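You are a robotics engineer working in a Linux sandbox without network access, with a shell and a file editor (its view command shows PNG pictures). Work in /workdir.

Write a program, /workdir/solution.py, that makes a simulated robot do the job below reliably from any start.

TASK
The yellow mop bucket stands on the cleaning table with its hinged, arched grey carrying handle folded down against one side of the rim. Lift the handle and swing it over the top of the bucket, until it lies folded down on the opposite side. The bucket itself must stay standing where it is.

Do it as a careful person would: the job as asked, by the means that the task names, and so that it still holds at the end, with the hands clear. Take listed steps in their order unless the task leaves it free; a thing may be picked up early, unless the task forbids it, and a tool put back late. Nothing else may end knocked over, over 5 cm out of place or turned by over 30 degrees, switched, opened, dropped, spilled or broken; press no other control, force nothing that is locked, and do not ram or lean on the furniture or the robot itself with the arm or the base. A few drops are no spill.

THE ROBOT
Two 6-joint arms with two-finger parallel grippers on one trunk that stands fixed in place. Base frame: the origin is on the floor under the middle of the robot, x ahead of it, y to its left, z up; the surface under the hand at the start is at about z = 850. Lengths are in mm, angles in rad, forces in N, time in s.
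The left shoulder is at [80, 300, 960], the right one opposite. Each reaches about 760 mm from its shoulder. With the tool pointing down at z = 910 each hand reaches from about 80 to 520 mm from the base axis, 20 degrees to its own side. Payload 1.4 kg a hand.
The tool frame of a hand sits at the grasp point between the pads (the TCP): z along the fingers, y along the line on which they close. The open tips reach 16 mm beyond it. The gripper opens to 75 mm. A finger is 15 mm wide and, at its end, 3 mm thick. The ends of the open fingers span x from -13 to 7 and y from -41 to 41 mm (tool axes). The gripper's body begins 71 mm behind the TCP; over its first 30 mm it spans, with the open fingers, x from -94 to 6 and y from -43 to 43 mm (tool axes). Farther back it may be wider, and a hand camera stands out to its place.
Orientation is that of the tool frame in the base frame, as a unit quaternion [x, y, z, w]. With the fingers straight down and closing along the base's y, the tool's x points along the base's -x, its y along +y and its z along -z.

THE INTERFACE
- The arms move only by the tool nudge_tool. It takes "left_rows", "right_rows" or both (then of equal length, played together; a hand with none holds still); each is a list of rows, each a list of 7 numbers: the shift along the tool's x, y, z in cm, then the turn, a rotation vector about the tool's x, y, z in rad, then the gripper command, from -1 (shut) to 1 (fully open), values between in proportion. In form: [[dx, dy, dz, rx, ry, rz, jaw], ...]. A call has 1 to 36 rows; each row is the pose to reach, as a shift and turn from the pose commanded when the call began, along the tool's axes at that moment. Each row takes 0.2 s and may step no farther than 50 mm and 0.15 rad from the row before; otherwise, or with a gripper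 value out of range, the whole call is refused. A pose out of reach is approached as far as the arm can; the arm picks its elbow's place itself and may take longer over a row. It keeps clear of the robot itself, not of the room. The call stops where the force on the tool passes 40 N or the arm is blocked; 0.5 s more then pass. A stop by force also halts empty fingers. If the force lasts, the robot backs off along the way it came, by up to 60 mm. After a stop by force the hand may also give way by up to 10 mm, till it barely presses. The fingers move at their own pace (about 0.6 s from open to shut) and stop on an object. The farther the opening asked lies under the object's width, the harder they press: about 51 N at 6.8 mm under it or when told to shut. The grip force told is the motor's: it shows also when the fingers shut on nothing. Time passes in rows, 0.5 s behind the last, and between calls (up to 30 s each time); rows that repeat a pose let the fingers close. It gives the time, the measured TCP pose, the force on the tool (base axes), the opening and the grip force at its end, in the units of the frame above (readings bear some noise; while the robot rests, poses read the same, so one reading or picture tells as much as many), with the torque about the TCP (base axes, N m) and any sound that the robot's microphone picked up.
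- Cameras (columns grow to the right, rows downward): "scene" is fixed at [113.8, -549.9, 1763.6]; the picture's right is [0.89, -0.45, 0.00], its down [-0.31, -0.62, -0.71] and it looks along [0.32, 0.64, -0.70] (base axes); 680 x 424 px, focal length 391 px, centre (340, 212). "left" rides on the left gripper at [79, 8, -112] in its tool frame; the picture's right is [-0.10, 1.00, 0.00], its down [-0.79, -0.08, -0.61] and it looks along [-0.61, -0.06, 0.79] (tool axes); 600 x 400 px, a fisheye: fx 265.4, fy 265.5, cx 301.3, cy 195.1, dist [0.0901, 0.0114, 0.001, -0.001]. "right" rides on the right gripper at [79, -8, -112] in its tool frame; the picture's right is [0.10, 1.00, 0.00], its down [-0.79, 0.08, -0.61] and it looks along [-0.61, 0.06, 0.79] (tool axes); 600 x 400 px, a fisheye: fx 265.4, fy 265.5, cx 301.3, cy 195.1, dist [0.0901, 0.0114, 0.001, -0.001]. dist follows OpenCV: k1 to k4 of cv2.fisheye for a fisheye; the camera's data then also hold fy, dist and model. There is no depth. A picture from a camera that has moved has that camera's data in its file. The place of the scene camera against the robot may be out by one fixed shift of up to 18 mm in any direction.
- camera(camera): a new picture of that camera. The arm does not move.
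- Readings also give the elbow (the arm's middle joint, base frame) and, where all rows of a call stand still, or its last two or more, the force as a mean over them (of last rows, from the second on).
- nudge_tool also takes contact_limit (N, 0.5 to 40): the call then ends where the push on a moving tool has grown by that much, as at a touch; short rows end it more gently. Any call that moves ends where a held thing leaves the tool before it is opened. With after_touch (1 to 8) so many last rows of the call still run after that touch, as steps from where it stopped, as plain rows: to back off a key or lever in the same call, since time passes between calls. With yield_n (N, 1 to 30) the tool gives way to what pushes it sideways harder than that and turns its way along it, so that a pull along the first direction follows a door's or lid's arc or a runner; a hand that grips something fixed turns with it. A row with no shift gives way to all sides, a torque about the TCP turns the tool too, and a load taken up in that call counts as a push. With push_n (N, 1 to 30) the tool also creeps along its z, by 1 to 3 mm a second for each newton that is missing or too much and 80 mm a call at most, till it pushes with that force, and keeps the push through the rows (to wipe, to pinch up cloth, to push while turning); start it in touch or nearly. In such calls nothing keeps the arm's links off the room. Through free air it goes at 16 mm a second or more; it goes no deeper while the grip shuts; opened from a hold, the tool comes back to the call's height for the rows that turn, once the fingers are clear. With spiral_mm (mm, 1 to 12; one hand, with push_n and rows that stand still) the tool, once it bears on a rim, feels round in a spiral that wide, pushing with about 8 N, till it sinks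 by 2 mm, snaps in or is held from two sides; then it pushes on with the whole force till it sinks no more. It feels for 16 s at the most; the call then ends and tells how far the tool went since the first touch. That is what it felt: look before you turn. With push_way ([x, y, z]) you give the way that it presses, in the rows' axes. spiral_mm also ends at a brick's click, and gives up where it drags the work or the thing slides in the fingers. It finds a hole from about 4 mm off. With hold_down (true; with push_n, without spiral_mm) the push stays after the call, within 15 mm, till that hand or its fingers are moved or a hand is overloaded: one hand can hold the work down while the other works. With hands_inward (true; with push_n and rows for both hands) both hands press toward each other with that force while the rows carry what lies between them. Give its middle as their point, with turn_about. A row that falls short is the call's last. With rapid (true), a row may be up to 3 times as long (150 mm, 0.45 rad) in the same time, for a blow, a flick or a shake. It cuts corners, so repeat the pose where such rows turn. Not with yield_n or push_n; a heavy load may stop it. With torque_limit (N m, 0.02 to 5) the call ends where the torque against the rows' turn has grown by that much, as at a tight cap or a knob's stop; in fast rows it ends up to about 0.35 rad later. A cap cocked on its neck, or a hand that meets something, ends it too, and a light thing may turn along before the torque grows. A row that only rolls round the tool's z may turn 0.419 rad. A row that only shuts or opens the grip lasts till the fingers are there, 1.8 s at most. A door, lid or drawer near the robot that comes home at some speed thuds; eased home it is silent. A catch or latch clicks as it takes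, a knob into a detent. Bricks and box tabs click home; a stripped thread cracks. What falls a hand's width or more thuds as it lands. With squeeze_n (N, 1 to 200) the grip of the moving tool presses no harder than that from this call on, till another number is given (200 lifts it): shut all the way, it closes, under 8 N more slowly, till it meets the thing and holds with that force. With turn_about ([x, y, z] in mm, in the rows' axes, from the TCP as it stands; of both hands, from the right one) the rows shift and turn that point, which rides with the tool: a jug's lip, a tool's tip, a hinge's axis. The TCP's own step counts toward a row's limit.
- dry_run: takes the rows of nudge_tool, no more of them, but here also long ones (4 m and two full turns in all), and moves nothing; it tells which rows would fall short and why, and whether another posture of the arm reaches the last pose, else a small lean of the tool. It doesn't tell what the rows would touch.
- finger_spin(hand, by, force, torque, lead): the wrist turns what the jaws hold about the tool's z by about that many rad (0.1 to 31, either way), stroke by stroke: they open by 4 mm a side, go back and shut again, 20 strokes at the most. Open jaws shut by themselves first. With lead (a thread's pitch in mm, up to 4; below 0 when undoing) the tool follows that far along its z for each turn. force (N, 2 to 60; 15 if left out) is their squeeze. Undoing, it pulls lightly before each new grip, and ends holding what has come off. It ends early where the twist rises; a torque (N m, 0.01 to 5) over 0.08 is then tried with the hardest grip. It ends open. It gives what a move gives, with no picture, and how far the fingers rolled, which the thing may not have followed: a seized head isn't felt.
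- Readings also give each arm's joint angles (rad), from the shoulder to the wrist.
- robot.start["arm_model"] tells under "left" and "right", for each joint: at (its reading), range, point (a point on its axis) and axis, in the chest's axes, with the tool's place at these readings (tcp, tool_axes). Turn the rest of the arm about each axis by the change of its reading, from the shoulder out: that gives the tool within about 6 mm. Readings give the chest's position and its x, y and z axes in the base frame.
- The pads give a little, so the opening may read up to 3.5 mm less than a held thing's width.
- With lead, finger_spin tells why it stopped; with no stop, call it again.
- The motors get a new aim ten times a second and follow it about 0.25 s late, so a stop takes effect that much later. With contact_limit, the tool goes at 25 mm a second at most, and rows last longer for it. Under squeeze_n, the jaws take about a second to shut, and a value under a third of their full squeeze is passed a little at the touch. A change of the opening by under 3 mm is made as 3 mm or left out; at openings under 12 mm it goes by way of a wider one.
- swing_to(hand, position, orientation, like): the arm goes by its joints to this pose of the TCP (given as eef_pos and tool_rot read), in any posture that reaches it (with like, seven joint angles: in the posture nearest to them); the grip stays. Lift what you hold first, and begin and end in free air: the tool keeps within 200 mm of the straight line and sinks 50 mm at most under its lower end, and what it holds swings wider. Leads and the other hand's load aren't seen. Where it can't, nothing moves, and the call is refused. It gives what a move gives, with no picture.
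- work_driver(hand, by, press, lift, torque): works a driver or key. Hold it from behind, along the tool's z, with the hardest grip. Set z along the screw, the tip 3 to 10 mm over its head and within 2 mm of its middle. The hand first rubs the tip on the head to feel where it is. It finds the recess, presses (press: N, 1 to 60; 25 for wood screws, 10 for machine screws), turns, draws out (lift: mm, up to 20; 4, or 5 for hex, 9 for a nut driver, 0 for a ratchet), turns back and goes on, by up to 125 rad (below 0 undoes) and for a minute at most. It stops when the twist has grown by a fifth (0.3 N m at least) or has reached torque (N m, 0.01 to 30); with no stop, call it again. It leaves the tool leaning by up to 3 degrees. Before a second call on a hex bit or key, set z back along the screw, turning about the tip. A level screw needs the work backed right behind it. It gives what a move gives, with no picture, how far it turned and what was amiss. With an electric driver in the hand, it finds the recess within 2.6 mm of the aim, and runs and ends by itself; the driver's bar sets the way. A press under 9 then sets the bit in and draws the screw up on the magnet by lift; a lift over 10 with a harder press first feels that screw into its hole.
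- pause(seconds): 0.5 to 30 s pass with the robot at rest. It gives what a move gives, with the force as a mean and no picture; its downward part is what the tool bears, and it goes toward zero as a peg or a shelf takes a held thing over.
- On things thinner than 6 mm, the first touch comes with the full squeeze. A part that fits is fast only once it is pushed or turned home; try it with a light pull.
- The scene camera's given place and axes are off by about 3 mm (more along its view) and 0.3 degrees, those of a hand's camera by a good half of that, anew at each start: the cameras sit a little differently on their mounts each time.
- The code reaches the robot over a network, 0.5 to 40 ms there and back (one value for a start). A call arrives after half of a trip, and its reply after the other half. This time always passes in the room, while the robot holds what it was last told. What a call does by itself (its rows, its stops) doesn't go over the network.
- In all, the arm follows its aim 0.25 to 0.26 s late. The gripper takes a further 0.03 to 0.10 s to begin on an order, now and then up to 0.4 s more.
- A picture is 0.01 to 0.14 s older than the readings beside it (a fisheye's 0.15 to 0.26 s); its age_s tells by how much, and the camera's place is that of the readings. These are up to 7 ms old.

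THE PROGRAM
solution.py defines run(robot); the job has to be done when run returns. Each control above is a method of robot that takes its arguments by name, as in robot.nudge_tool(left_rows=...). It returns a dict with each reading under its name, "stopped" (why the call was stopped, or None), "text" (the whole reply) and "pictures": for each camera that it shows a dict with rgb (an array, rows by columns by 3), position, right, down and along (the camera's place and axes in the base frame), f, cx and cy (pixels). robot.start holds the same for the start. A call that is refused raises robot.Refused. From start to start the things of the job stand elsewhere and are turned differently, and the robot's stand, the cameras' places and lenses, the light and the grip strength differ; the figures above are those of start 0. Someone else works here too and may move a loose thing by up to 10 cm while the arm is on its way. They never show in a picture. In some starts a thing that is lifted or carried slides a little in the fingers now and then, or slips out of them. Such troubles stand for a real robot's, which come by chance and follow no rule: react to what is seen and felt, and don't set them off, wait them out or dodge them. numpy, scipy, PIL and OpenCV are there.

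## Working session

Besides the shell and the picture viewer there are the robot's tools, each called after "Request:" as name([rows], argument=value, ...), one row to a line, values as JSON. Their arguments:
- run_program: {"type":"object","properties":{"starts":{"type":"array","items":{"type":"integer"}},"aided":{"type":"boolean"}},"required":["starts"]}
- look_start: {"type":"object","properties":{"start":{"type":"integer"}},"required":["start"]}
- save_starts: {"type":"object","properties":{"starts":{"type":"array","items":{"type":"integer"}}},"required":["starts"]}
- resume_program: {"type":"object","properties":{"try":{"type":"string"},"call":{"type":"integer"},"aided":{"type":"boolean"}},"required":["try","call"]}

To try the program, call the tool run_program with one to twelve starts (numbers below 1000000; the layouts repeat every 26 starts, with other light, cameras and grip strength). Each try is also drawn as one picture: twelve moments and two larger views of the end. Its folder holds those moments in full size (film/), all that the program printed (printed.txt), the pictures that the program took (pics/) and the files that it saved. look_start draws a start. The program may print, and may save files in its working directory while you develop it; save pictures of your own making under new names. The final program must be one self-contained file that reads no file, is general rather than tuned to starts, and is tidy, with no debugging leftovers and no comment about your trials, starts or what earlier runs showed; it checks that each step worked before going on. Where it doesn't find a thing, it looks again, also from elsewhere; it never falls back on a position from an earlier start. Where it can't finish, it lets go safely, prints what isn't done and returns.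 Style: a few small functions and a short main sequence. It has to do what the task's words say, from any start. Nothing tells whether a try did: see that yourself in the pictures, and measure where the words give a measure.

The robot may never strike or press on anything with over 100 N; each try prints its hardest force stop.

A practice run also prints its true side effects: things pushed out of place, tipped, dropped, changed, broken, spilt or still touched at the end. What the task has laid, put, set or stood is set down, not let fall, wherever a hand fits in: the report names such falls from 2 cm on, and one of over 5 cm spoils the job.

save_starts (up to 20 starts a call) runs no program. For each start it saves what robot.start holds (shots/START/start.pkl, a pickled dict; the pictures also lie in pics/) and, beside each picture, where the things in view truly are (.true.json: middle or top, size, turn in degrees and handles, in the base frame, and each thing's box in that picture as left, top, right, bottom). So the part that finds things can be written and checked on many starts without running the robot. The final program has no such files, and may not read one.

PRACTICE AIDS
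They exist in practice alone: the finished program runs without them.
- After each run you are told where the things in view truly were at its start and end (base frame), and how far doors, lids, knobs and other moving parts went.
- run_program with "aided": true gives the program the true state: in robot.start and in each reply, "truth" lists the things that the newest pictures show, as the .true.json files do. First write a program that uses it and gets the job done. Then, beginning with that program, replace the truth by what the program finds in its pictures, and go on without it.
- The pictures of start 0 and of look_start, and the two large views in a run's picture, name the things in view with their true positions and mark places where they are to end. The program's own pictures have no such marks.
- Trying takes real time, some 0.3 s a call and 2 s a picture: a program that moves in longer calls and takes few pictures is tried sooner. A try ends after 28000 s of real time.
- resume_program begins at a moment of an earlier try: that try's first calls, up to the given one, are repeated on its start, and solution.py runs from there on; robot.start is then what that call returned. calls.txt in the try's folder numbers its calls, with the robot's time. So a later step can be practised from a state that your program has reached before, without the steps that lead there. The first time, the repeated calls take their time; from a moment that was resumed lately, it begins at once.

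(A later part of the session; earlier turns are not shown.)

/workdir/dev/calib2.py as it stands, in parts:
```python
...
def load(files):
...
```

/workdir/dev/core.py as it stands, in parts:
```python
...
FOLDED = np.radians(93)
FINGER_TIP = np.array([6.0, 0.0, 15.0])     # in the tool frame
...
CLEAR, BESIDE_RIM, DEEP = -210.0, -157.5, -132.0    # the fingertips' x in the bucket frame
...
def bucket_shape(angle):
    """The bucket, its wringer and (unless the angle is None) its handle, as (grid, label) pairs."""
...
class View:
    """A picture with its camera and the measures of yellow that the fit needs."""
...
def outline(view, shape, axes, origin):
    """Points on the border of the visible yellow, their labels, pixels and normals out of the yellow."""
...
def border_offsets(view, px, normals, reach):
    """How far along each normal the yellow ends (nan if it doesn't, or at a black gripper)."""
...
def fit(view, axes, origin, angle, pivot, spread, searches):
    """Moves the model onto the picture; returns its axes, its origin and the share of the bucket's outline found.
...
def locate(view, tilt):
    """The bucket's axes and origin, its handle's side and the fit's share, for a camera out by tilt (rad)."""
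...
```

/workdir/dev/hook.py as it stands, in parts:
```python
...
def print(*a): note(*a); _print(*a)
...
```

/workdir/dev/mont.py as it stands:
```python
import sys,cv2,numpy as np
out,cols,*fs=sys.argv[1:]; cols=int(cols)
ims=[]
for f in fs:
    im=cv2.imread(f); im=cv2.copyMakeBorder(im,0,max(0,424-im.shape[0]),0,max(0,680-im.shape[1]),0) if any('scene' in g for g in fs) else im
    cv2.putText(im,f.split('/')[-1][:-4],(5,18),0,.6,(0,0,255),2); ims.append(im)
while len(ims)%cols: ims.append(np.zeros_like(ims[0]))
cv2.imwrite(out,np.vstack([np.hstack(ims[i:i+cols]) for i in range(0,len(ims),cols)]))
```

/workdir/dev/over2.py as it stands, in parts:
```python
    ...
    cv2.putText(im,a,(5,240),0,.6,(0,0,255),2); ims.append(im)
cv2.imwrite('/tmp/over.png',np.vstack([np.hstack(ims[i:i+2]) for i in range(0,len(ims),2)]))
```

Request:
run_program(starts=[50,51,52,53,54,55,56,57,58,59,60,61])

```text
start 50: the program ran to its end; ended at 70 s after 81 calls; force stops 0; side effects: none; picture: runs/015_start50/film.png
truly, at the start (base frame, mm): mop bucket handle middle [497.0, -89.0, 1091.0], turned to 93.0 degrees (shut 93.0, open -93.0); sponge middle [490.0, 400.0, 866.0]; spray bottle middle [690.0, -250.0, 985.0], turned -90.0 degrees; mop bucket middle [502.0, 4.0, 995.0], turned -3.0 degrees; water jug middle [730.0, 350.0, 922.0], turned -90.0 degrees; spray bottle trigger middle [690.0, -213.0, 1075.0], turned to -0.0 degrees (shut 0.0, open 20.0)
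truly, at the end (base frame, mm): mop bucket handle middle [507.0, 96.0, 1091.0], turned to -93.0 degrees (shut 93.0, open -93.0); sponge middle [490.0, 400.0, 866.0]
truly, parts that move: mop bucket handle turns from 93 (shut) to -93 (open) degrees: 93 at the start, -93 to 93 on the way, -93 at the end; spray bottle trigger turns from 0 (shut) to 20 (open) degrees: -0 at the start, -0 to -0 on the way, -0 at the end
The handle lies folded down on the other side.

start 51: the program ran to its end; ended at 109 s after 120 calls; force stops 0; side effects: none; picture: runs/015_start51/film.png
truly, at the start (base frame, mm): mop bucket handle middle [599.0, -21.0, 1091.0], turned to 93.0 degrees (shut 93.0, open -93.0); sponge middle [490.0, 500.0, 866.0]; mop bucket middle [593.0, 71.0, 995.0], turned 4.0 degrees; spray bottle middle [690.0, -150.0, 985.0], turned -90.0 degrees; water jug middle [730.0, 450.0, 922.0], turned -90.0 degrees; spray bottle trigger middle [690.0, -113.0, 1075.0], turned to -0.0 degrees (shut 0.0, open 20.0)
truly, at the end (base frame, mm): mop bucket handle middle [587.0, 164.0, 1091.0], turned to -93.0 degrees (shut 93.0, open -93.0); sponge middle [490.0, 500.0, 866.0]
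truly, parts that move: mop bucket handle turns from 93 (shut) to -93 (open) degrees: 93 at the start, -93 to 93 on the way, -93 at the end; spray bottle trigger turns from 0 (shut) to 20 (open) degrees: -0 at the start, -0 to -0 on the way, -0 at the end
Setback: the bucket isn't where it was seen
Setback: the bucket isn't where it was seen
Setback: the bucket isn't where it was seen
Setback: the bucket isn't where it was seen
The handle lies folded down on the other side.

start 52: the program ran to its end; ended at 71 s after 83 calls; force stops 0; side effects: none; picture: runs/015_start52/film.png
truly, at the start (base frame, mm): mop bucket handle middle [513.0, -37.0, 1091.0], turned to 93.0 degrees (shut 93.0, open -93.0); sponge middle [490.0, 450.0, 866.0]; mop bucket middle [532.0, 54.0, 995.0], turned -12.0 degrees; spray bottle middle [690.0, -200.0, 985.0], turned -90.0 degrees; water jug middle [730.0, 400.0, 922.0], turned -90.0 degrees; spray bottle trigger middle [690.0, -163.0, 1075.0], turned to -0.0 degrees (shut 0.0, open 20.0)
truly, at the end (base frame, mm): mop bucket handle middle [551.0, 145.0, 1091.0], turned to -93.0 degrees (shut 93.0, open -93.0); sponge middle [490.0, 450.0, 866.0]
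truly, parts that move: mop bucket handle turns from 93 (shut) to -93 (open) degrees: 93 at the start, -93 to 93 on the way, -93 at the end; spray bottle trigger turns from 0 (shut) to 20 (open) degrees: -0 at the start, -0 to -0 on the way, -0 at the end
The handle lies folded down on the other side.

start 53: the program ran to its end; ended at 77 s after 87 calls; force stops 0; side effects: none; picture: runs/015_start53/film.png
truly, at the start (base frame, mm): mop bucket handle middle [609.0, -62.0, 1091.0], turned to 93.0 degrees (shut 93.0, open -93.0); sponge middle [540.0, 400.0, 866.0]; mop bucket middle [571.0, 22.0, 995.0], turned 24.0 degrees; spray bottle middle [740.0, -250.0, 985.0], turned -90.0 degrees; water jug middle [780.0, 350.0, 922.0], turned -90.0 degrees; spray bottle trigger middle [740.0, -213.0, 1075.0], turned to -0.0 degrees (shut 0.0, open 20.0)
truly, at the end (base frame, mm): mop bucket handle middle [533.0, 106.0, 1091.0], turned to -93.0 degrees (shut 93.0, open -93.0); sponge middle [540.0, 400.0, 866.0]
truly, parts that move: mop bucket handle turns from 93 (shut) to -93 (open) degrees: 93 at the start, -93 to 93 on the way, -93 at the end; spray bottle trigger turns from 0 (shut) to 20 (open) degrees: -0 at the start, -0 to -0 on the way, -0 at the end
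The handle lies folded down on the other side.

start 54: the program ran to its end; ended at 75 s after 91 calls; force stops 0; side effects: none; picture: runs/015_start54/film.png
truly, at the start (base frame, mm): mop bucket handle middle [556.0, 20.0, 1091.0], turned to 93.0 degrees (shut 93.0, open -93.0); sponge middle [490.0, 500.0, 866.0]; mop bucket middle [570.0, 112.0, 995.0], turned -9.0 degrees; spray bottle middle [690.0, -150.0, 985.0], turned -90.0 degrees; water jug middle [730.0, 450.0, 922.0], turned -90.0 degrees; spray bottle trigger middle [690.0, -113.0, 1075.0], turned to -0.0 degrees (shut 0.0, open 20.0)
truly, at the end (base frame, mm): mop bucket handle middle [584.0, 204.0, 1091.0], turned to -93.0 degrees (shut 93.0, open -93.0); sponge middle [490.0, 500.0, 866.0]
truly, parts that move: mop bucket handle turns from 93 (shut) to -93 (open) degrees: 93 at the start, -93 to 93 on the way, -93 at the end; spray bottle trigger turns from 0 (shut) to 20 (open) degrees: -0 at the start, -0 to -0 on the way, -0 at the end
The handle lies folded down on the other side.

start 55: the program ran to its end; ended at 71 s after 83 calls; force stops 0; side effects: none; picture: runs/015_start55/film.png
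truly, at the start (base frame, mm): mop bucket handle middle [583.0, 37.0, 1091.0], turned to 93.0 degrees (shut 93.0, open -93.0); sponge middle [540.0, 450.0, 866.0]; mop bucket middle [591.0, 129.0, 995.0], turned -5.0 degrees; spray bottle middle [740.0, -200.0, 985.0], turned -90.0 degrees; water jug middle [780.0, 400.0, 922.0], turned -90.0 degrees; spray bottle trigger middle [740.0, -163.0, 1075.0], turned to -0.0 degrees (shut 0.0, open 20.0)
truly, at the end (base frame, mm): mop bucket handle middle [598.0, 221.0, 1091.0], turned to -93.0 degrees (shut 93.0, open -93.0); sponge middle [540.0, 450.0, 866.0]
truly, parts that move: mop bucket handle turns from 93 (shut) to -93 (open) degrees: 93 at the start, -93 to 93 on the way, -93 at the end; spray bottle trigger turns from 0 (shut) to 20 (open) degrees: -0 at the start, -0 to -0 on the way, -0 at the end
The handle lies folded down on the other side.

start 56: the program ran to its end; ended at 76 s after 86 calls; force stops 0; side effects: none; picture: runs/015_start56/film.png
truly, at the start (base frame, mm): mop bucket handle middle [541.0, -14.0, 1091.0], turned to 93.0 degrees (shut 93.0, open -93.0); sponge middle [490.0, 450.0, 866.0]; mop bucket middle [519.0, 76.0, 995.0], turned 14.0 degrees; spray bottle middle [690.0, -200.0, 985.0], turned -90.0 degrees; water jug middle [730.0, 400.0, 922.0], turned -90.0 degrees; spray bottle trigger middle [690.0, -163.0, 1075.0], turned to -0.0 degrees (shut 0.0, open 20.0)
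truly, at the end (base frame, mm): mop bucket handle middle [497.0, 166.0, 1091.0], turned to -93.0 degrees (shut 93.0, open -93.0); sponge middle [490.0, 450.0, 866.0]
truly, parts that move: mop bucket handle turns from 93 (shut) to -93 (open) degrees: 93 at the start, -93 to 93 on the way, -93 at the end; spray bottle trigger turns from 0 (shut) to 20 (open) degrees: -0 at the start, -0 to -0 on the way, -0 at the end
The handle lies folded down on the other side.

start 57: the program ran to its end; ended at 73 s after 84 calls; force stops 0; side effects: none; picture: runs/015_start57/film.png
truly, at the start (base frame, mm): mop bucket handle middle [520.0, -58.0, 1091.0], turned to 93.0 degrees (shut 93.0, open -93.0); sponge middle [490.0, 450.0, 866.0]; mop bucket middle [505.0, 34.0, 995.0], turned 9.0 degrees; spray bottle middle [690.0, -200.0, 985.0], turned -90.0 degrees; water jug middle [730.0, 400.0, 922.0], turned -90.0 degrees; spray bottle trigger middle [690.0, -163.0, 1075.0], turned to -0.0 degrees (shut 0.0, open 20.0)
truly, at the end (base frame, mm): mop bucket handle middle [491.0, 126.0, 1091.0], turned to -93.0 degrees (shut 93.0, open -93.0); sponge middle [490.0, 450.0, 866.0]
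truly, parts that move: mop bucket handle turns from 93 (shut) to -93 (open) degrees: 93 at the start, -93 to 93 on the way, -93 at the end; spray bottle trigger turns from 0 (shut) to 20 (open) degrees: -0 at the start, -0 to -0 on the way, -0 at the end
The handle lies folded down on the other side.

start 58: the program ran to its end; ended at 74 s after 85 calls; force stops 0; side effects: none; picture: runs/015_start58/film.png
truly, at the start (base frame, mm): mop bucket handle middle [538.0, 42.0, 1091.0], turned to 93.0 degrees (shut 93.0, open -93.0); sponge middle [490.0, 450.0, 866.0]; mop bucket middle [529.0, 134.0, 995.0], turned 6.0 degrees; spray bottle middle [690.0, -200.0, 985.0], turned -90.0 degrees; spray bottle trigger middle [690.0, -163.0, 1075.0], turned to -0.0 degrees (shut 0.0, open 20.0); water jug middle [730.0, 400.0, 922.0], turned -90.0 degrees
truly, at the end (base frame, mm): mop bucket handle middle [520.0, 226.0, 1091.0], turned to -93.0 degrees (shut 93.0, open -93.0); sponge middle [490.0, 450.0, 866.0]; mop bucket middle [529.0, 134.0, 995.0], turned 6.0 degrees
truly, parts that move: mop bucket handle turns from 93 (shut) to -93 (open) degrees: 93 at the start, -93 to 93 on the way, -93 at the end; spray bottle trigger turns from 0 (shut) to 20 (open) degrees: -0 at the start, -0 to -0 on the way, -0 at the end
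The handle lies folded down on the other side.

start 59: the program ran to its end; ended at 70 s after 83 calls; force stops 0; side effects: none; picture: runs/015_start59/film.png
truly, at the start (base frame, mm): mop bucket handle middle [545.0, 50.0, 1091.0], turned to 93.0 degrees (shut 93.0, open -93.0); sponge middle [490.0, 500.0, 866.0]; mop bucket middle [526.0, 141.0, 995.0], turned 12.0 degrees; spray bottle middle [690.0, -150.0, 985.0], turned -90.0 degrees; spray bottle trigger middle [690.0, -113.0, 1075.0], turned to -0.0 degrees (shut 0.0, open 20.0)
truly, at the end (base frame, mm): mop bucket handle middle [507.0, 232.0, 1091.0], turned to -93.0 degrees (shut 93.0, open -93.0); sponge middle [490.0, 500.0, 866.0]; mop bucket middle [526.0, 141.0, 995.0], turned 12.0 degrees
truly, parts that move: mop bucket handle turns from 93 (shut) to -93 (open) degrees: 93 at the start, -93 to 93 on the way, -93 at the end; spray bottle trigger turns from 0 (shut) to 20 (open) degrees: -0 at the start, -0 to -0 on the way, -0 at the end
The handle lies folded down on the other side.

start 60: the program ran to its end; ended at 72 s after 84 calls; force stops 0; side effects: none; picture: runs/015_start60/film.png
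truly, at the start (base frame, mm): mop bucket handle middle [614.0, -54.0, 1091.0], turned to 93.0 degrees (shut 93.0, open -93.0); sponge middle [540.0, 400.0, 866.0]; spray bottle middle [740.0, -250.0, 985.0], turned -90.0 degrees; mop bucket middle [615.0, 39.0, 995.0], turned -1.0 degrees; water jug middle [780.0, 350.0, 922.0], turned -90.0 degrees; spray bottle trigger middle [740.0, -213.0, 1075.0], turned to -0.0 degrees (shut 0.0, open 20.0)
truly, at the end (base frame, mm): mop bucket handle middle [616.0, 132.0, 1091.0], turned to -93.0 degrees (shut 93.0, open -93.0); sponge middle [540.0, 400.0, 866.0]
truly, parts that move: mop bucket handle turns from 93 (shut) to -93 (open) degrees: 93 at the start, -93 to 93 on the way, -93 at the end; spray bottle trigger turns from 0 (shut) to 20 (open) degrees: -0 at the start, -0 to -0 on the way, -0 at the end
The handle lies folded down on the other side.

start 61: the program ran to its end; ended at 71 s after 82 calls; force stops 0; side effects: none; picture: runs/015_start61/film.png
truly, at the start (base frame, mm): mop bucket handle middle [581.0, -46.0, 1091.0], turned to 93.0 degrees (shut 93.0, open -93.0); sponge middle [540.0, 450.0, 866.0]; mop bucket middle [584.0, 47.0, 995.0], turned -2.0 degrees; spray bottle middle [740.0, -200.0, 985.0], turned -90.0 degrees; water jug middle [780.0, 400.0, 922.0], turned -90.0 degrees; spray bottle trigger middle [740.0, -163.0, 1075.0], turned to -0.0 degrees (shut 0.0, open 20.0)
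truly, at the end (base frame, mm): mop bucket handle middle [587.0, 140.0, 1091.0], turned to -93.0 degrees (shut 93.0, open -93.0); sponge middle [540.0, 450.0, 866.0]
truly, parts that move: mop bucket handle turns from 93 (shut) to -93 (open) degrees: 93 at the start, -93 to 93 on the way, -93 at the end; spray bottle trigger turns from 0 (shut) to 20 (open) degrees: -0 at the start, -0 to -0 on the way, -0 at the end
The handle lies folded down on the other side.
```

Request:
run_program(starts=[62,63,64,65,66,67,68,69,70,71,72,73])

```text
start 62: the program ran to its end; ended at 77 s after 85 calls; force stops 0; side effects: none; picture: runs/016_start62/film.png
truly, at the start (base frame, mm): mop bucket handle middle [600.0, -75.0, 1091.0], turned to 93.0 degrees (shut 93.0, open -93.0); sponge middle [490.0, 350.0, 866.0]; spray bottle middle [690.0, -300.0, 985.0], turned -90.0 degrees; water jug middle [730.0, 300.0, 922.0], turned -90.0 degrees; spray bottle trigger middle [690.0, -263.0, 1075.0], turned to -0.0 degrees (shut 0.0, open 20.0); mop bucket middle [579.0, 15.0, 995.0], turned 13.0 degrees
truly, at the end (base frame, mm): mop bucket handle middle [558.0, 105.0, 1091.0], turned to -93.0 degrees (shut 93.0, open -93.0); sponge middle [490.0, 350.0, 866.0]
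truly, parts that move: mop bucket handle turns from 93 (shut) to -93 (open) degrees: 93 at the start, -93 to 93 on the way, -93 at the end; spray bottle trigger turns from 0 (shut) to 20 (open) degrees: -0 at the start, -0 to -0 on the way, -0 at the end
The handle lies folded down on the other side.

start 63: the program ran to its end; ended at 77 s after 90 calls; force stops 0; side effects: none; picture: runs/016_start63/film.png
truly, at the start (base frame, mm): mop bucket handle middle [617.0, -38.0, 1091.0], turned to 93.0 degrees (shut 93.0, open -93.0); sponge middle [540.0, 450.0, 866.0]; spray bottle middle [740.0, -200.0, 985.0], turned -90.0 degrees; mop bucket middle [632.0, 53.0, 995.0], turned -10.0 degrees; water jug middle [780.0, 400.0, 922.0], turned -90.0 degrees; spray bottle trigger middle [740.0, -163.0, 1075.0], turned to -0.0 degrees (shut 0.0, open 20.0)
truly, at the end (base frame, mm): mop bucket handle middle [647.0, 144.0, 1091.0], turned to -93.0 degrees (shut 93.0, open -93.0); sponge middle [540.0, 450.0, 866.0]
truly, parts that move: mop bucket handle turns from 93 (shut) to -93 (open) degrees: 93 at the start, -93 to 93 on the way, -93 at the end; spray bottle trigger turns from 0 (shut) to 20 (open) degrees: -0 at the start, -0 to -0 on the way, -0 at the end
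The handle lies folded down on the other side.

start 64: the program ran to its end; ended at 74 s after 84 calls; force stops 0; side effects: none; picture: runs/016_start64/film.png
truly, at the start (base frame, mm): mop bucket handle middle [601.0, -152.0, 1091.0], turned to 93.0 degrees (shut 93.0, open -93.0); sponge middle [490.0, 350.0, 866.0]; spray bottle middle [690.0, -300.0, 985.0], turned -90.0 degrees; mop bucket middle [588.0, -60.0, 995.0], turned 8.0 degrees; water jug middle [730.0, 300.0, 922.0], turned -90.0 degrees; spray bottle trigger middle [690.0, -263.0, 1075.0], turned to -0.0 degrees (shut 0.0, open 20.0)
truly, at the end (base frame, mm): mop bucket handle middle [575.0, 32.0, 1091.0], turned to -93.0 degrees (shut 93.0, open -93.0); sponge middle [490.0, 350.0, 866.0]
truly, parts that move: mop bucket handle turns from 93 (shut) to -93 (open) degrees: 93 at the start, -93 to 93 on the way, -93 at the end; spray bottle trigger turns from 0 (shut) to 20 (open) degrees: -0 at the start, -0 to -0 on the way, -0 at the end
The handle lies folded down on the other side.

start 65: the program ran to its end; ended at 68 s after 80 calls; force stops 0; side effects: none; picture: runs/016_start65/film.png
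truly, at the start (base frame, mm): mop bucket handle middle [545.0, 7.0, 1091.0], turned to 93.0 degrees (shut 93.0, open -93.0); sponge middle [540.0, 500.0, 866.0]; mop bucket middle [559.0, 99.0, 995.0], turned -9.0 degrees; spray bottle middle [740.0, -150.0, 985.0], turned -90.0 degrees; water jug middle [780.0, 450.0, 922.0], turned -90.0 degrees; spray bottle trigger middle [740.0, -113.0, 1075.0], turned to -0.0 degrees (shut 0.0, open 20.0)
truly, at the end (base frame, mm): mop bucket handle middle [573.0, 191.0, 1091.0], turned to -93.0 degrees (shut 93.0, open -93.0); sponge middle [540.0, 500.0, 866.0]
truly, parts that move: mop bucket handle turns from 93 (shut) to -93 (open) degrees: 93 at the start, -93 to 93 on the way, -93 at the end; spray bottle trigger turns from 0 (shut) to 20 (open) degrees: -0 at the start, -0 to -0 on the way, -0 at the end
The handle lies folded down on the other side.

start 66: the program ran to its end; ended at 73 s after 85 calls; force stops 0; side effects: none; picture: runs/016_start66/film.png
truly, at the start (base frame, mm): mop bucket handle middle [548.0, -48.0, 1091.0], turned to 93.0 degrees (shut 93.0, open -93.0); sponge middle [540.0, 400.0, 866.0]; mop bucket middle [555.0, 44.0, 995.0], turned -4.0 degrees; spray bottle middle [740.0, -250.0, 985.0], turned -90.0 degrees; water jug middle [780.0, 350.0, 922.0], turned -90.0 degrees; spray bottle trigger middle [740.0, -213.0, 1075.0], turned to -0.0 degrees (shut 0.0, open 20.0)
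truly, at the end (base frame, mm): mop bucket handle middle [562.0, 136.0, 1091.0], turned to -93.0 degrees (shut 93.0, open -93.0); sponge middle [540.0, 400.0, 866.0]
truly, parts that move: mop bucket handle turns from 93 (shut) to -93 (open) degrees: 93 at the start, -93 to 93 on the way, -93 at the end; spray bottle trigger turns from 0 (shut) to 20 (open) degrees: -0 at the start, -0 to -0 on the way, -0 at the end
The handle lies folded down on the other side.

start 67: the program ran to its end; ended at 70 s after 83 calls; force stops 0; side effects: none; picture: runs/016_start67/film.png
truly, at the start (base frame, mm): mop bucket handle middle [514.0, -61.0, 1091.0], turned to 93.0 degrees (shut 93.0, open -93.0); sponge middle [490.0, 350.0, 866.0]; spray bottle middle [690.0, -300.0, 985.0], turned -90.0 degrees; mop bucket middle [532.0, 30.0, 995.0], turned -11.0 degrees; water jug middle [730.0, 300.0, 922.0], turned -90.0 degrees; spray bottle trigger middle [690.0, -263.0, 1075.0], turned to -0.0 degrees (shut 0.0, open 20.0)
truly, at the end (base frame, mm): mop bucket handle middle [550.0, 121.0, 1091.0], turned to -93.0 degrees (shut 93.0, open -93.0); sponge middle [490.0, 350.0, 866.0]
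truly, parts that move: mop bucket handle turns from 93 (shut) to -93 (open) degrees: 93 at the start, -93 to 93 on the way, -93 at the end; spray bottle trigger turns from 0 (shut) to 20 (open) degrees: -0 at the start, -0 to -0 on the way, -0 at the end
The handle lies folded down on the other side.

start 68: the program ran to its end; ended at 69 s after 83 calls; force stops 0; side effects: none; picture: runs/016_start68/film.png
truly, at the start (base frame, mm): mop bucket handle middle [518.0, 50.0, 1091.0], turned to 93.0 degrees (shut 93.0, open -93.0); mop bucket middle [526.0, 142.0, 995.0], turned -5.0 degrees; sponge middle [540.0, 500.0, 866.0]; spray bottle middle [740.0, -150.0, 985.0], turned -90.0 degrees; spray bottle trigger middle [740.0, -113.0, 1075.0], turned to -0.0 degrees (shut 0.0, open 20.0)
truly, at the end (base frame, mm): mop bucket handle middle [534.0, 234.0, 1091.0], turned to -93.0 degrees (shut 93.0, open -93.0); sponge middle [540.0, 500.0, 866.0]; mop bucket middle [526.0, 142.0, 995.0], turned -5.0 degrees
truly, parts that move: mop bucket handle turns from 93 (shut) to -93 (open) degrees: 93 at the start, -93 to 93 on the way, -93 at the end; spray bottle trigger turns from 0 (shut) to 20 (open) degrees: -0 at the start, -0 to -0 on the way, -0 at the end
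The handle lies folded down on the other side.

start 69: the program ran to its end; ended at 77 s after 87 calls; force stops 0; side effects: none; picture: runs/016_start69/film.png
truly, at the start (base frame, mm): mop bucket handle middle [559.0, -44.0, 1091.0], turned to 93.0 degrees (shut 93.0, open -93.0); sponge middle [490.0, 400.0, 866.0]; spray bottle middle [690.0, -250.0, 985.0], turned -90.0 degrees; mop bucket middle [528.0, 43.0, 995.0], turned 20.0 degrees; water jug middle [730.0, 350.0, 922.0], turned -90.0 degrees; spray bottle trigger middle [690.0, -213.0, 1075.0], turned to -0.0 degrees (shut 0.0, open 20.0)
truly, at the end (base frame, mm): mop bucket handle middle [497.0, 130.0, 1091.0], turned to -93.0 degrees (shut 93.0, open -93.0); sponge middle [490.0, 400.0, 866.0]
truly, parts that move: mop bucket handle turns from 93 (shut) to -93 (open) degrees: 93 at the start, -93 to 93 on the way, -93 at the end; spray bottle trigger turns from 0 (shut) to 20 (open) degrees: -0 at the start, -0 to -0 on the way, -0 at the end
The handle lies folded down on the other side.

start 70: the program ran to its end; ended at 75 s after 86 calls; force stops 0; side effects: none; picture: runs/016_start70/film.png
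truly, at the start (base frame, mm): mop bucket handle middle [490.0, -4.0, 1091.0], turned to 93.0 degrees (shut 93.0, open -93.0); sponge middle [490.0, 450.0, 866.0]; mop bucket middle [487.0, 89.0, 995.0], turned 2.0 degrees; spray bottle middle [690.0, -200.0, 985.0], turned -90.0 degrees; water jug middle [730.0, 400.0, 922.0], turned -90.0 degrees; spray bottle trigger middle [690.0, -163.0, 1075.0], turned to -0.0 degrees (shut 0.0, open 20.0)
truly, at the end (base frame, mm): mop bucket handle middle [484.0, 182.0, 1091.0], turned to -93.0 degrees (shut 93.0, open -93.0); sponge middle [490.0, 450.0, 866.0]
truly, parts that move: mop bucket handle turns from 93 (shut) to -93 (open) degrees: 93 at the start, -93 to 93 on the way, -93 at the end; spray bottle trigger turns from 0 (shut) to 20 (open) degrees: -0 at the start, -0 to -0 on the way, -0 at the end
The handle lies folded down on the other side.

start 71: the program ran to its end; ended at 77 s after 89 calls; force stops 0; side effects: none; picture: runs/016_start71/film.png
truly, at the start (base frame, mm): mop bucket handle middle [529.0, 56.0, 1091.0], turned to 93.0 degrees (shut 93.0, open -93.0); sponge middle [490.0, 500.0, 866.0]; mop bucket middle [500.0, 144.0, 995.0], turned 18.0 degrees; spray bottle middle [690.0, -150.0, 985.0], turned -90.0 degrees; spray bottle trigger middle [690.0, -113.0, 1075.0], turned to -0.0 degrees (shut 0.0, open 20.0)
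truly, at the end (base frame, mm): mop bucket handle middle [471.0, 232.0, 1091.0], turned to -93.0 degrees (shut 93.0, open -93.0); sponge middle [490.0, 500.0, 866.0]; mop bucket middle [500.0, 144.0, 995.0], turned 18.0 degrees
truly, parts that move: mop bucket handle turns from 93 (shut) to -93 (open) degrees: 93 at the start, -93 to 93 on the way, -93 at the end; spray bottle trigger turns from 0 (shut) to 20 (open) degrees: -0 at the start, -0 to -0 on the way, -0 at the end
The handle lies folded down on the other side.

start 72: the program ran to its end; ended at 70 s after 82 calls; force stops 0; side effects: none; picture: runs/016_start72/film.png
truly, at the start (base frame, mm): mop bucket handle middle [628.0, -70.0, 1091.0], turned to 93.0 degrees (shut 93.0, open -93.0); sponge middle [540.0, 400.0, 866.0]; spray bottle middle [740.0, -250.0, 985.0], turned -90.0 degrees; mop bucket middle [618.0, 22.0, 995.0], turned 6.0 degrees; water jug middle [780.0, 350.0, 922.0], turned -90.0 degrees; spray bottle trigger middle [740.0, -213.0, 1075.0], turned to -0.0 degrees (shut 0.0, open 20.0)
truly, at the end (base frame, mm): mop bucket handle middle [608.0, 114.0, 1091.0], turned to -93.0 degrees (shut 93.0, open -93.0); sponge middle [540.0, 400.0, 866.0]
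truly, parts that move: mop bucket handle turns from 93 (shut) to -93 (open) degrees: 93 at the start, -93 to 93 on the way, -93 at the end; spray bottle trigger turns from 0 (shut) to 20 (open) degrees: -0 at the start, -0 to -0 on the way, -0 at the end
The handle lies folded down on the other side.

start 73: the program ran to its end; ended at 76 s after 84 calls; force stops 0; side effects: none; picture: runs/016_start73/film.png
truly, at the start (base frame, mm): mop bucket handle middle [554.0, 47.0, 1091.0], turned to 93.0 degrees (shut 93.0, open -93.0); sponge middle [540.0, 500.0, 866.0]; mop bucket middle [579.0, 136.0, 995.0], turned -16.0 degrees; spray bottle middle [740.0, -150.0, 985.0], turned -90.0 degrees; spray bottle trigger middle [740.0, -113.0, 1075.0], turned to -0.0 degrees (shut 0.0, open 20.0)
truly, at the end (base frame, mm): mop bucket handle middle [604.0, 225.0, 1091.0], turned to -93.0 degrees (shut 93.0, open -93.0); sponge middle [540.0, 500.0, 866.0]
truly, parts that move: mop bucket handle turns from 93 (shut) to -93 (open) degrees: 93 at the start, -93 to 93 on the way, -93 at the end; spray bottle trigger turns from 0 (shut) to 20 (open) degrees: -0 at the start, -0 to -0 on the way, -0 at the end
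The handle lies folded down on the other side.
```

```bash
cd /workdir && ls runs/015_start51/pics/*.png | xargs -n1 basename | tr '\n' ' '; head -45 runs/015_start51/calls.txt | tr '\n' ';'; cd runs/015_start51/pics; python3 /workdir/dev/mont.py /tmp/m51.png 2 $(ls *.png | sed -n 4,9p)
```

```text
000_left.png 000_right.png 000_scene.png 006_scene.png 009_right.png 013_scene.png 016_right.png 020_scene.png 023_right.png 027_scene.png 030_right.png 034_scene.png 037_right.png 042_right.png 045_right.png 049_right.png 051_right.png 058_right.png 062_right.png 068_right.png 071_right.png 076_right.png 083_right.png 093_right.png 098_right.png 102_right.png 108_right.png 111_right.png 115_right.png 118_right.png 126_right.png 130_right.png 133_right.png 1 1.8 s nudge_tool;2 3.1 s swing_to;3 4.9 s nudge_tool;4 6.3 s swing_to;5 6.3 s camera;6 8.2 s swing_to;7 9.7 s swing_to;8 9.7 s camera;9 11.4 s swing_to;10 12.8 s swing_to;11 12.8 s camera;12 14.8 s swing_to;13 16.3 s swing_to;14 16.3 s camera;15 18.0 s swing_to;16 19.4 s swing_to;17 19.4 s camera;18 21.4 s swing_to;19 22.9 s swing_to;20 22.9 s camera;21 24.6 s swing_to;22 26.0 s swing_to;23 26.0 s camera;24 27.9 s swing_to;25 29.5 s swing_to;26 29.5 s camera;27 31.2 s swing_to;28 32.6 s swing_to;29 32.6 s camera;30 34.6 s swing_to;31 36.1 s swing_to;32 36.1 s camera;33 37.6 s nudge_tool;34 38.3 s nudge_tool;35 39.0 s nudge_tool;36 39.0 s camera;37 40.5 s nudge_tool;38 41.2 s nudge_tool;39 41.3 s camera;40 42.7 s nudge_tool;41 43.5 s nudge_tool;42 43.5 s camera;43 45.2 s nudge_tool;44 45.2 s camera;45 46.3 s nudge_tool;
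```

View /tmp/m51.png

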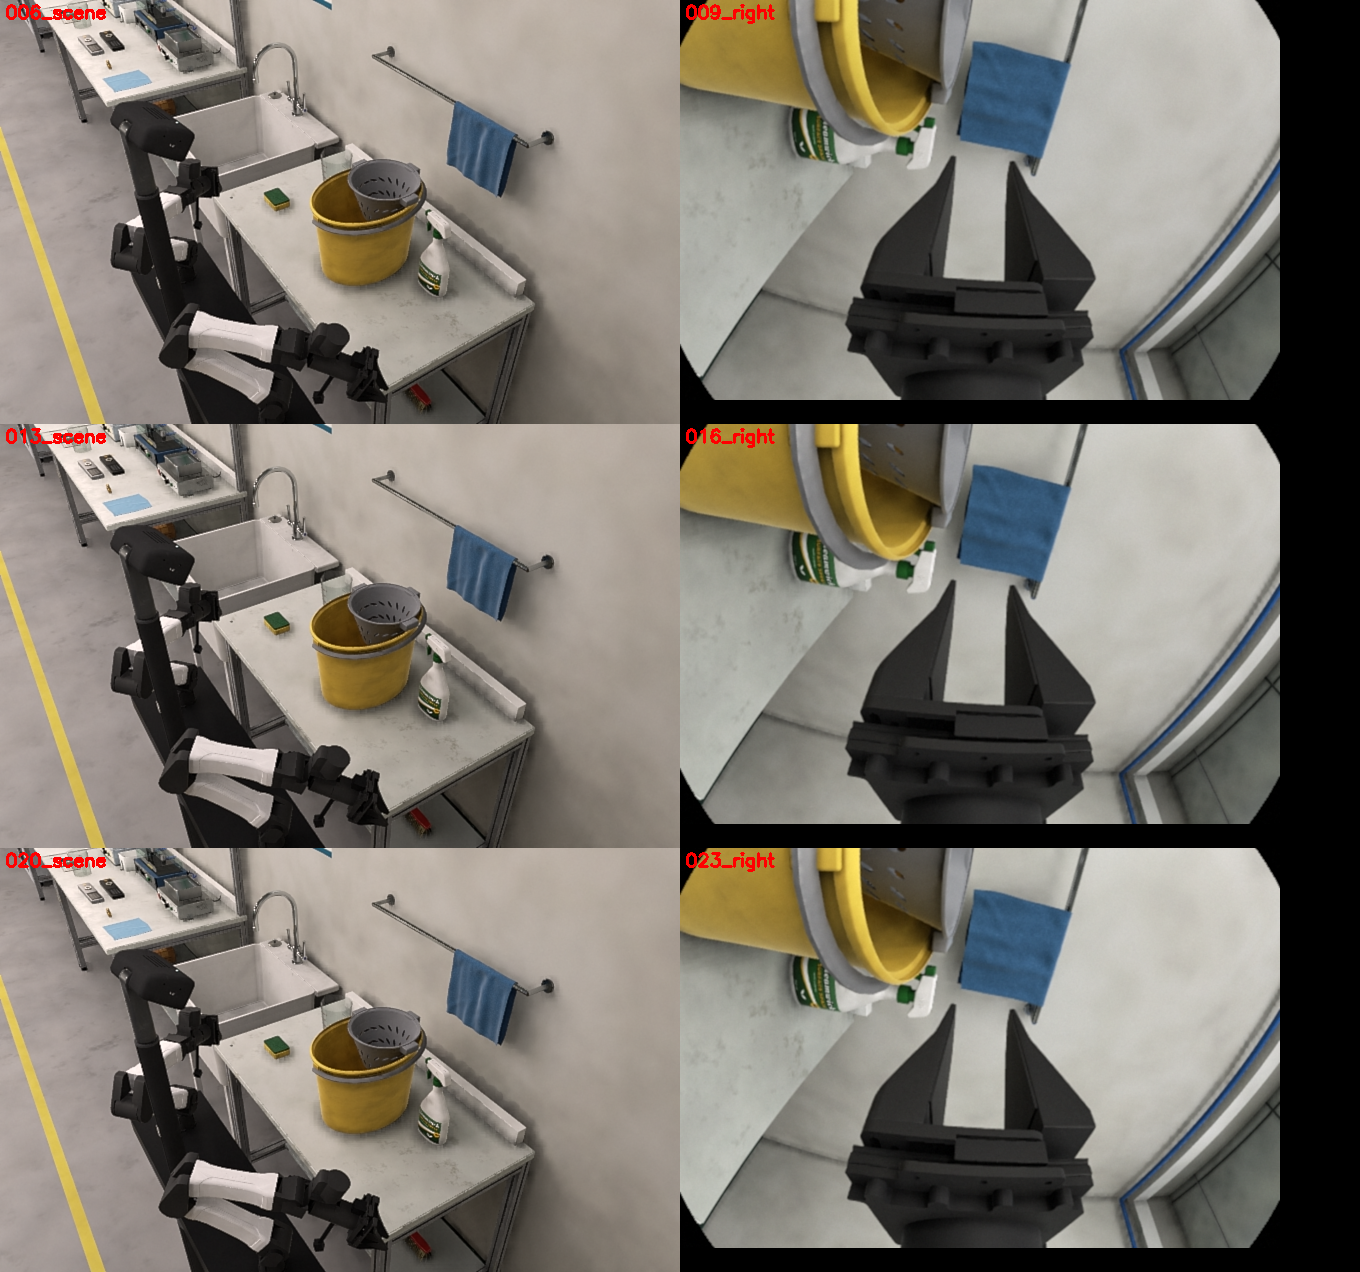

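```bash
cd /workdir/dev && cat core.py hook.py > ../solution.py
```

```text
(no output)
```

Request:
run_program(starts=[51], aided=true)

```text
start 51: the program ran to its end; ended at 76 s after 89 calls; force stops 0; side effects: none; picture: runs/017_start51/film.png
truly, at the start (base frame, mm): mop bucket handle middle [599.0, -21.0, 1091.0], turned to 93.0 degrees (shut 93.0, open -93.0); sponge middle [490.0, 500.0, 866.0]; mop bucket middle [593.0, 71.0, 995.0], turned 4.0 degrees; spray bottle middle [690.0, -150.0, 985.0], turned -90.0 degrees; water jug middle [730.0, 450.0, 922.0], turned -90.0 degrees; spray bottle trigger middle [690.0, -113.0, 1075.0], turned to -0.0 degrees (shut 0.0, open 20.0)
truly, at the end (base frame, mm): mop bucket handle middle [588.0, 164.0, 1091.0], turned to -93.0 degrees (shut 93.0, open -93.0); sponge middle [490.0, 500.0, 866.0]
truly, parts that move: mop bucket handle turns from 93 (shut) to -93 (open) degrees: 93 at the start, -93 to 93 on the way, -93 at the end; spray bottle trigger turns from 0 (shut) to 20 (open) degrees: -0 at the start, -0 to -0 on the way, -0 at the end
[ 590.   78. 1096.] 1 right 0.0
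The handle lies folded down on the other side.
```

```bash
cd /workdir && cp dev/final_v2.py solution.py; grep -v "arc\|truth" runs/017_start51/notes.txt | head -40
```

```text
     folded? 1 True 382 1.00
[ 590.   78. 1096.] 1 right 0.0
  look   93 share 0.14 0.61 shift [-12.7 -14.3  29.2] tip [-197.2  -68.6  101.5] ang 34 clr 61.6 rot [ 7.1 -4.9  1.2]
     folded? 1 True 2423 1.00
  look   93 share 0.84 0.86 shift [-1.6 -1.6  5.8] tip [-209.4  -77.9   49.6] ang 58 clr 52.0 rot [ 6.6 -3.7  0.7]
     folded? 1 True 2038 1.00
  look   93 share 0.91 0.91 shift [-0.6  2.5 -2.1] tip [-209.1  -81.6   -1.7] ang 91 clr 46.0 rot [ 6.9 -3.1  0.1]
     folded? 1 True 1851 1.00
  look   93 share 0.91 0.90 shift [-0.8  2.3  1.7] tip [-178.   -82.2   -6.7] ang 95 clr 21.4 rot [ 6.4 -3.9  0.1]
     folded? 1 True 2708 1.00
  look   93 share 0.96 0.96 shift [0.7 0.1 0.5] tip [-159.2  -79.9   -3.1] ang 92 clr 5.6 rot [ 6.2 -4.  -0.4]
     folded? 1 True 3528 1.00
  look   93 share 0.98 0.99 shift [0.8 2.5 0.8] tip [-158.4  -82.4    5.3] ang 86 clr 6.8 rot [ 6.2 -4.1 -0.7]
  look   82 share 0.92 0.92 shift [-2.3  3.7  1.5] tip [-154.5  -81.9   21. ] ang 76 clr 5.4 rot [ 6.  -4.4 -1. ]
  look   73 share 0.95 0.95 shift [-0.2  0.5 -1.3] tip [-159.   -73.7   34.9] ang 65 clr 6.6 rot [ 5.9 -3.8 -0.9]
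     folded? 1.0 False 2604 0.01
  look   64 share 0.88 0.88 shift [ 1.3 -1.8 -1.7] tip [-161.4  -66.9   48.2] ang 54 clr 8.9 rot [ 6.1 -3.2 -0.4]
     folded? 1.0 False 2739 0.01
  look   48 share 0.97 0.95 shift [-0.3  1.8 -1.6] tip [-135.1  -53.9   63.9] ang 40 clr -8.4 rot [ 6.4 -3.6 -0.8]
  look   24 share 0.96 0.96 shift [-0.7 -0.1 -2.4] tip [-131.   -22.    78.6] ang 16 clr -12.5 rot [ 6.7 -2.7 -0.7]
  look  -25 share 0.68 0.92 shift [-2.3  0.  -3.2] tip [-129.1   23.7   78.7] ang -17 clr -13.3 rot [ 7.1 -2.7  0.7]
  look  -44 share 0.97 0.97 shift [ 1.7  1.3 -1.9] tip [-134.2   45.3   66.6] ang -34 clr -11.3 rot [ 7.5 -2.4  0. ]
  look  -56 share 0.97 0.98 shift [ 1.4 -0.3 -3.1] tip [-147.6   60.    57.5] ang -46 clr -0.4 rot [ 7.6 -2.  -0.1]
     folded? -1.0 False 3397 0.01
  look  -65 share 0.96 0.96 shift [-3.7 -0.7 -0.8] tip [-152.3   66.5   42.7] ang -57 clr 0.1 rot [ 7.6 -1.8 -0.3]
     folded? -1.0 False 2829 0.05
  look  -70 share 0.85 0.85 shift [ 1.8  0.5 -0.1] tip [-159.1   70.    36.9] ang -62 clr 5.0 rot [ 7.3 -0.6 -1.2]
     folded? -1.0 False 2325 0.05
  look  -79 share 0.95 0.95 shift [0.1 1.  1.5] tip [-158.7   74.    24.6] ang -72 clr 3.9 rot [ 7.4 -1.2 -2.5]
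  look  -86 share 0.98 0.98 shift [-0.   1.  -0.5] tip [-156.2   76.5   16.7] ang -78 clr 2.4 rot [ 7.6 -1.4 -3.2]
  look  -93 share 0.98 0.98 shift [-2.6 -1.7  0.4] tip [-154.    81.5    7.1] ang -85 clr 3.2 rot [ 7.9 -1.4 -3. ]
  look  -93 share 0.97 0.97 shift [-0.9 -0.5  0.1] tip [-157.8   82.9   -2.4] ang -92 clr 6.7 rot [ 7.9 -1.5 -3. ]
  look  -93 share 0.98 0.98 shift [-1.9 -3.5 -1.2] tip [-208.   86.  -10.] ang -97 clr 47.7 rot [ 7.5 -0.4 -2. ]
     folded? -1 True 1771 0.98
The handle lies folded down on the other side.
```

```bash
cd /workdir/dev && python3 cache.py ../runs/017_start51 ../runs/014_start* >/dev/null 2>&1; cat > hov.py <<'E'
import pickle,glob,json,cv2,sys
from core import *
from PIL import Image
np.set_printoptions(precision=1,suppress=True,linewidth=200)
def hover_frames():
    """(name, picture, tip, axes, origin) of every first look in the runs, from the saved pictures alone."""
    out=[]
    for r in sorted(glob.glob('../runs/01[0-7]_*')):
        fs=sorted(glob.glob(r+'/pics/*.png'))[3:]
        for a,b in zip(fs,fs[1:]):
            if 'scene' in a and 'scene' not in b:
                P=[]
                for f in (a,b):
                    c=json.load(open(f[:-3]+'json')); c['rgb']=np.array(Image.open(f).convert('RGB')); P.append(c)
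                A,o,s,sh=locate(View(P[0]),.005); c=P[1]; m=1 if 'left' in b else -1
                C=np.array([[-.10*m,1,0],[-.79,-.08*m,-.61],[-.61,-.06*m,.79]]); u,_,vt=np.linalg.svd(C); C=u@vt
                R=np.array([c['right'],c['down'],c['along']]).T@C
                tip=np.array(c['position'])+R@(FINGER_TIP-(79,8*m,-112))
                t=(tip-o)@A
                if abs(t[0]-CLEAR)<25 and abs(t[2]-126)<25: out.append((r[8:]+':'+b[-13:].split('_')[0][-3:],c,tip,A,o,s))
    return out
if __name__=='__main__':
    H=hover_frames(); pickle.dump(H,open('/tmp/hover.pkl','wb')); print(len(H))
E
python3 hov.py; cat > hov2.py <<'E'
import pickle,cv2,sys
from core import *
np.set_printoptions(precision=1,suppress=True,linewidth=200)
H=pickle.load(open('/tmp/hover.pkl','rb')); res=[]
for name,c,tip,A,o,s in H:
    v=View(c); L=50; sp=(0.002*L,)*3+(0.3*L,)*3+(.002,)
    fs=[fit(v,A,o,s*FOLDED,tip,sp,x) for x in ((),(100,16))]
    a,oo,sh=max(fs,key=lambda f:f[2]); a2,o2,sh2=fit(v,a,oo,s*FOLDED,tip,sp,())
    res.append((sh,name,c,a,oo,s,sh2,(tip-oo)@a-(tip-o)@A,np.degrees(Rotation.from_matrix(a@A.T).as_rotvec()),(tip-o2)@a2-(tip-oo)@a))
res.sort(key=lambda r:r[0]); ims=[]
for sh,name,c,a,oo,s,sh2,d,rot,d2 in res[:24]: print(name,round(sh,2),round(sh2,2),d,rot,d2)
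print(np.quantile([r[0] for r in res],[0,.05,.25,.5,.75,1]).tolist())
for sh,name,c,a,oo,s,*_ in [res[0],res[5],res[6],res[7]]:
    v=View(c); pts,lab,px,nr=outline(v,bucket_shape(s*FOLDED),a,oo); off=border_offsets(v,px,nr,3); S=2
    im=cv2.resize(np.ascontiguousarray(c['rgb'][:200,:330,::-1]),None,fx=S,fy=S,interpolation=cv2.INTER_CUBIC)
    for p,f in zip(px,off): cv2.circle(im,(int((p[0]+.5)*S),int((p[1]+.5)*S)),2,(0,255,0) if abs(f)<1.2 else (255,0,0) if np.isnan(f) else (0,0,255),-1)
    cv2.putText(im,name+' %.2f'%sh,(5,390),0,.6,(0,0,255),2); ims.append(im)
cv2.imwrite('/tmp/over.png',np.vstack([np.hstack(ims[i:i+2]) for i in range(0,len(ims),2)]))
E
python3 hov2.py
```

```text
94
015_start51:030 0.23 0.44 [-1.7 10.3 -9.5] [  0.2 -11.   -2.4] [ 5.2  9.3 -6.5]
015_start51:023 0.24 0.41 [  1.7  20.8 -19. ] [  1.7 -10.6   2.3] [ 5.7 -1.8 -2.9]
015_start51:016 0.25 0.45 [  2.1  18.5 -18.1] [  1.7 -10.7   1.3] [ 6.6 -1.5 -3.1]
015_start51:009 0.41 0.64 [ 10.3  14.5 -21.3] [ 5.2 -9.1 -0.2] [ 3.3 -0.6 -8.1]
015_start51:037 0.43 0.69 [ 10.8  14.9 -22.8] [ 5.5 -8.9 -0. ] [ 2.1 -0.1 -6.3]
017_start51:009 0.61 0.66 [ 12.6  14.6 -29.3] [ 7.1 -4.9  1.2] [ 0.7 -0.2 -0.6]
014_start36:011 0.66 0.63 [-1.3 -0.3 -9.9] [ 1.  -3.2  1.8] [ 0.6 -0.4 -0.4]
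011_start8:072 0.67 0.71 [-17.4 -19.2  -2. ] [ 4.4 -0.5  2.7] [-0.3 -0.6  0.5]
011_start8:009 0.68 0.68 [-18.9 -17.2  -1. ] [ 4.6 -0.5  3.4] [-1.6  0.2  1. ]
013_start48:011 0.69 0.65 [-10.7  -1.5  -3.5] [-1.4 -1.1  0.3] [-0.7  1.1  0.1]
016_start72:009 0.69 0.7 [-17.3  -7.1  11.9] [-0.5  2.8  2.4] [-0.6  0.3  0.6]
010_start27:011 0.69 0.7 [  9.3  -7.2 -20.8] [-0.7 -5.5  2.5] [ 0.4 -0.4 -0.3]
012_start48:011 0.69 0.65 [-10.2  -2.1  -2.3] [-1.3 -0.9 -0.3] [-0.9  1.3  0.3]
013_start46:025 0.7 0.76 [-14.2 -11.7  11.2] [-0.7  2.8  2.7] [-1.7  1.1  0.9]
010_start31:011 0.7 0.7 [-8.  -8.2 -0.5] [3.6 0.7 0.4] [-0.1 -0.   0.1]
015_start56:011 0.7 0.68 [-9.2  7.7  8.7] [2.5 2.2 2.7] [-4.5  4.3  3.7]
011_start4:011 0.7 0.72 [-26.2  -0.4   9.1] [1.6 2.1 1.1] [-6.2  4.6  3.6]
012_start45:011 0.7 0.68 [-14.7  -1.7  -7.3] [ 0.8 -1.2  3.1] [-0.9  1.   0.3]
010_start32:009 0.7 0.69 [-16.7   3.6   0.9] [ 0.1 -0.3  3.8] [-3.6  1.3  2.4]
010_start36:011 0.7 0.71 [-5.2 -0.3 -4.5] [ 1.  -3.4  1.1] [-0.8  1.3  0.2]
011_start1:011 0.7 0.71 [ 12.1 -19.7 -20.5] [-1.2 -5.3  2.6] [ 0.5 -0.9 -0.1]
012_start48:025 0.71 0.68 [-10.   -1.   -3.5] [-1.7 -1.1 -0.2] [-0.6  0.6  0.4]
016_start71:009 0.71 0.7 [ 4.1 14.  -9.3] [ 0.5 -1.2  2.1] [-0.   0.5 -0.1]
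012_start46:029 0.71 0.74 [-11.5 -13.    9.6] [-0.2  3.4  3.2] [-3.5  1.6  2. ]
[0.22580645161290322, 0.5442622950819673, 0.7096774193548387, 0.775990735975296, 0.8095238095238095, 0.9318181818181818]
```

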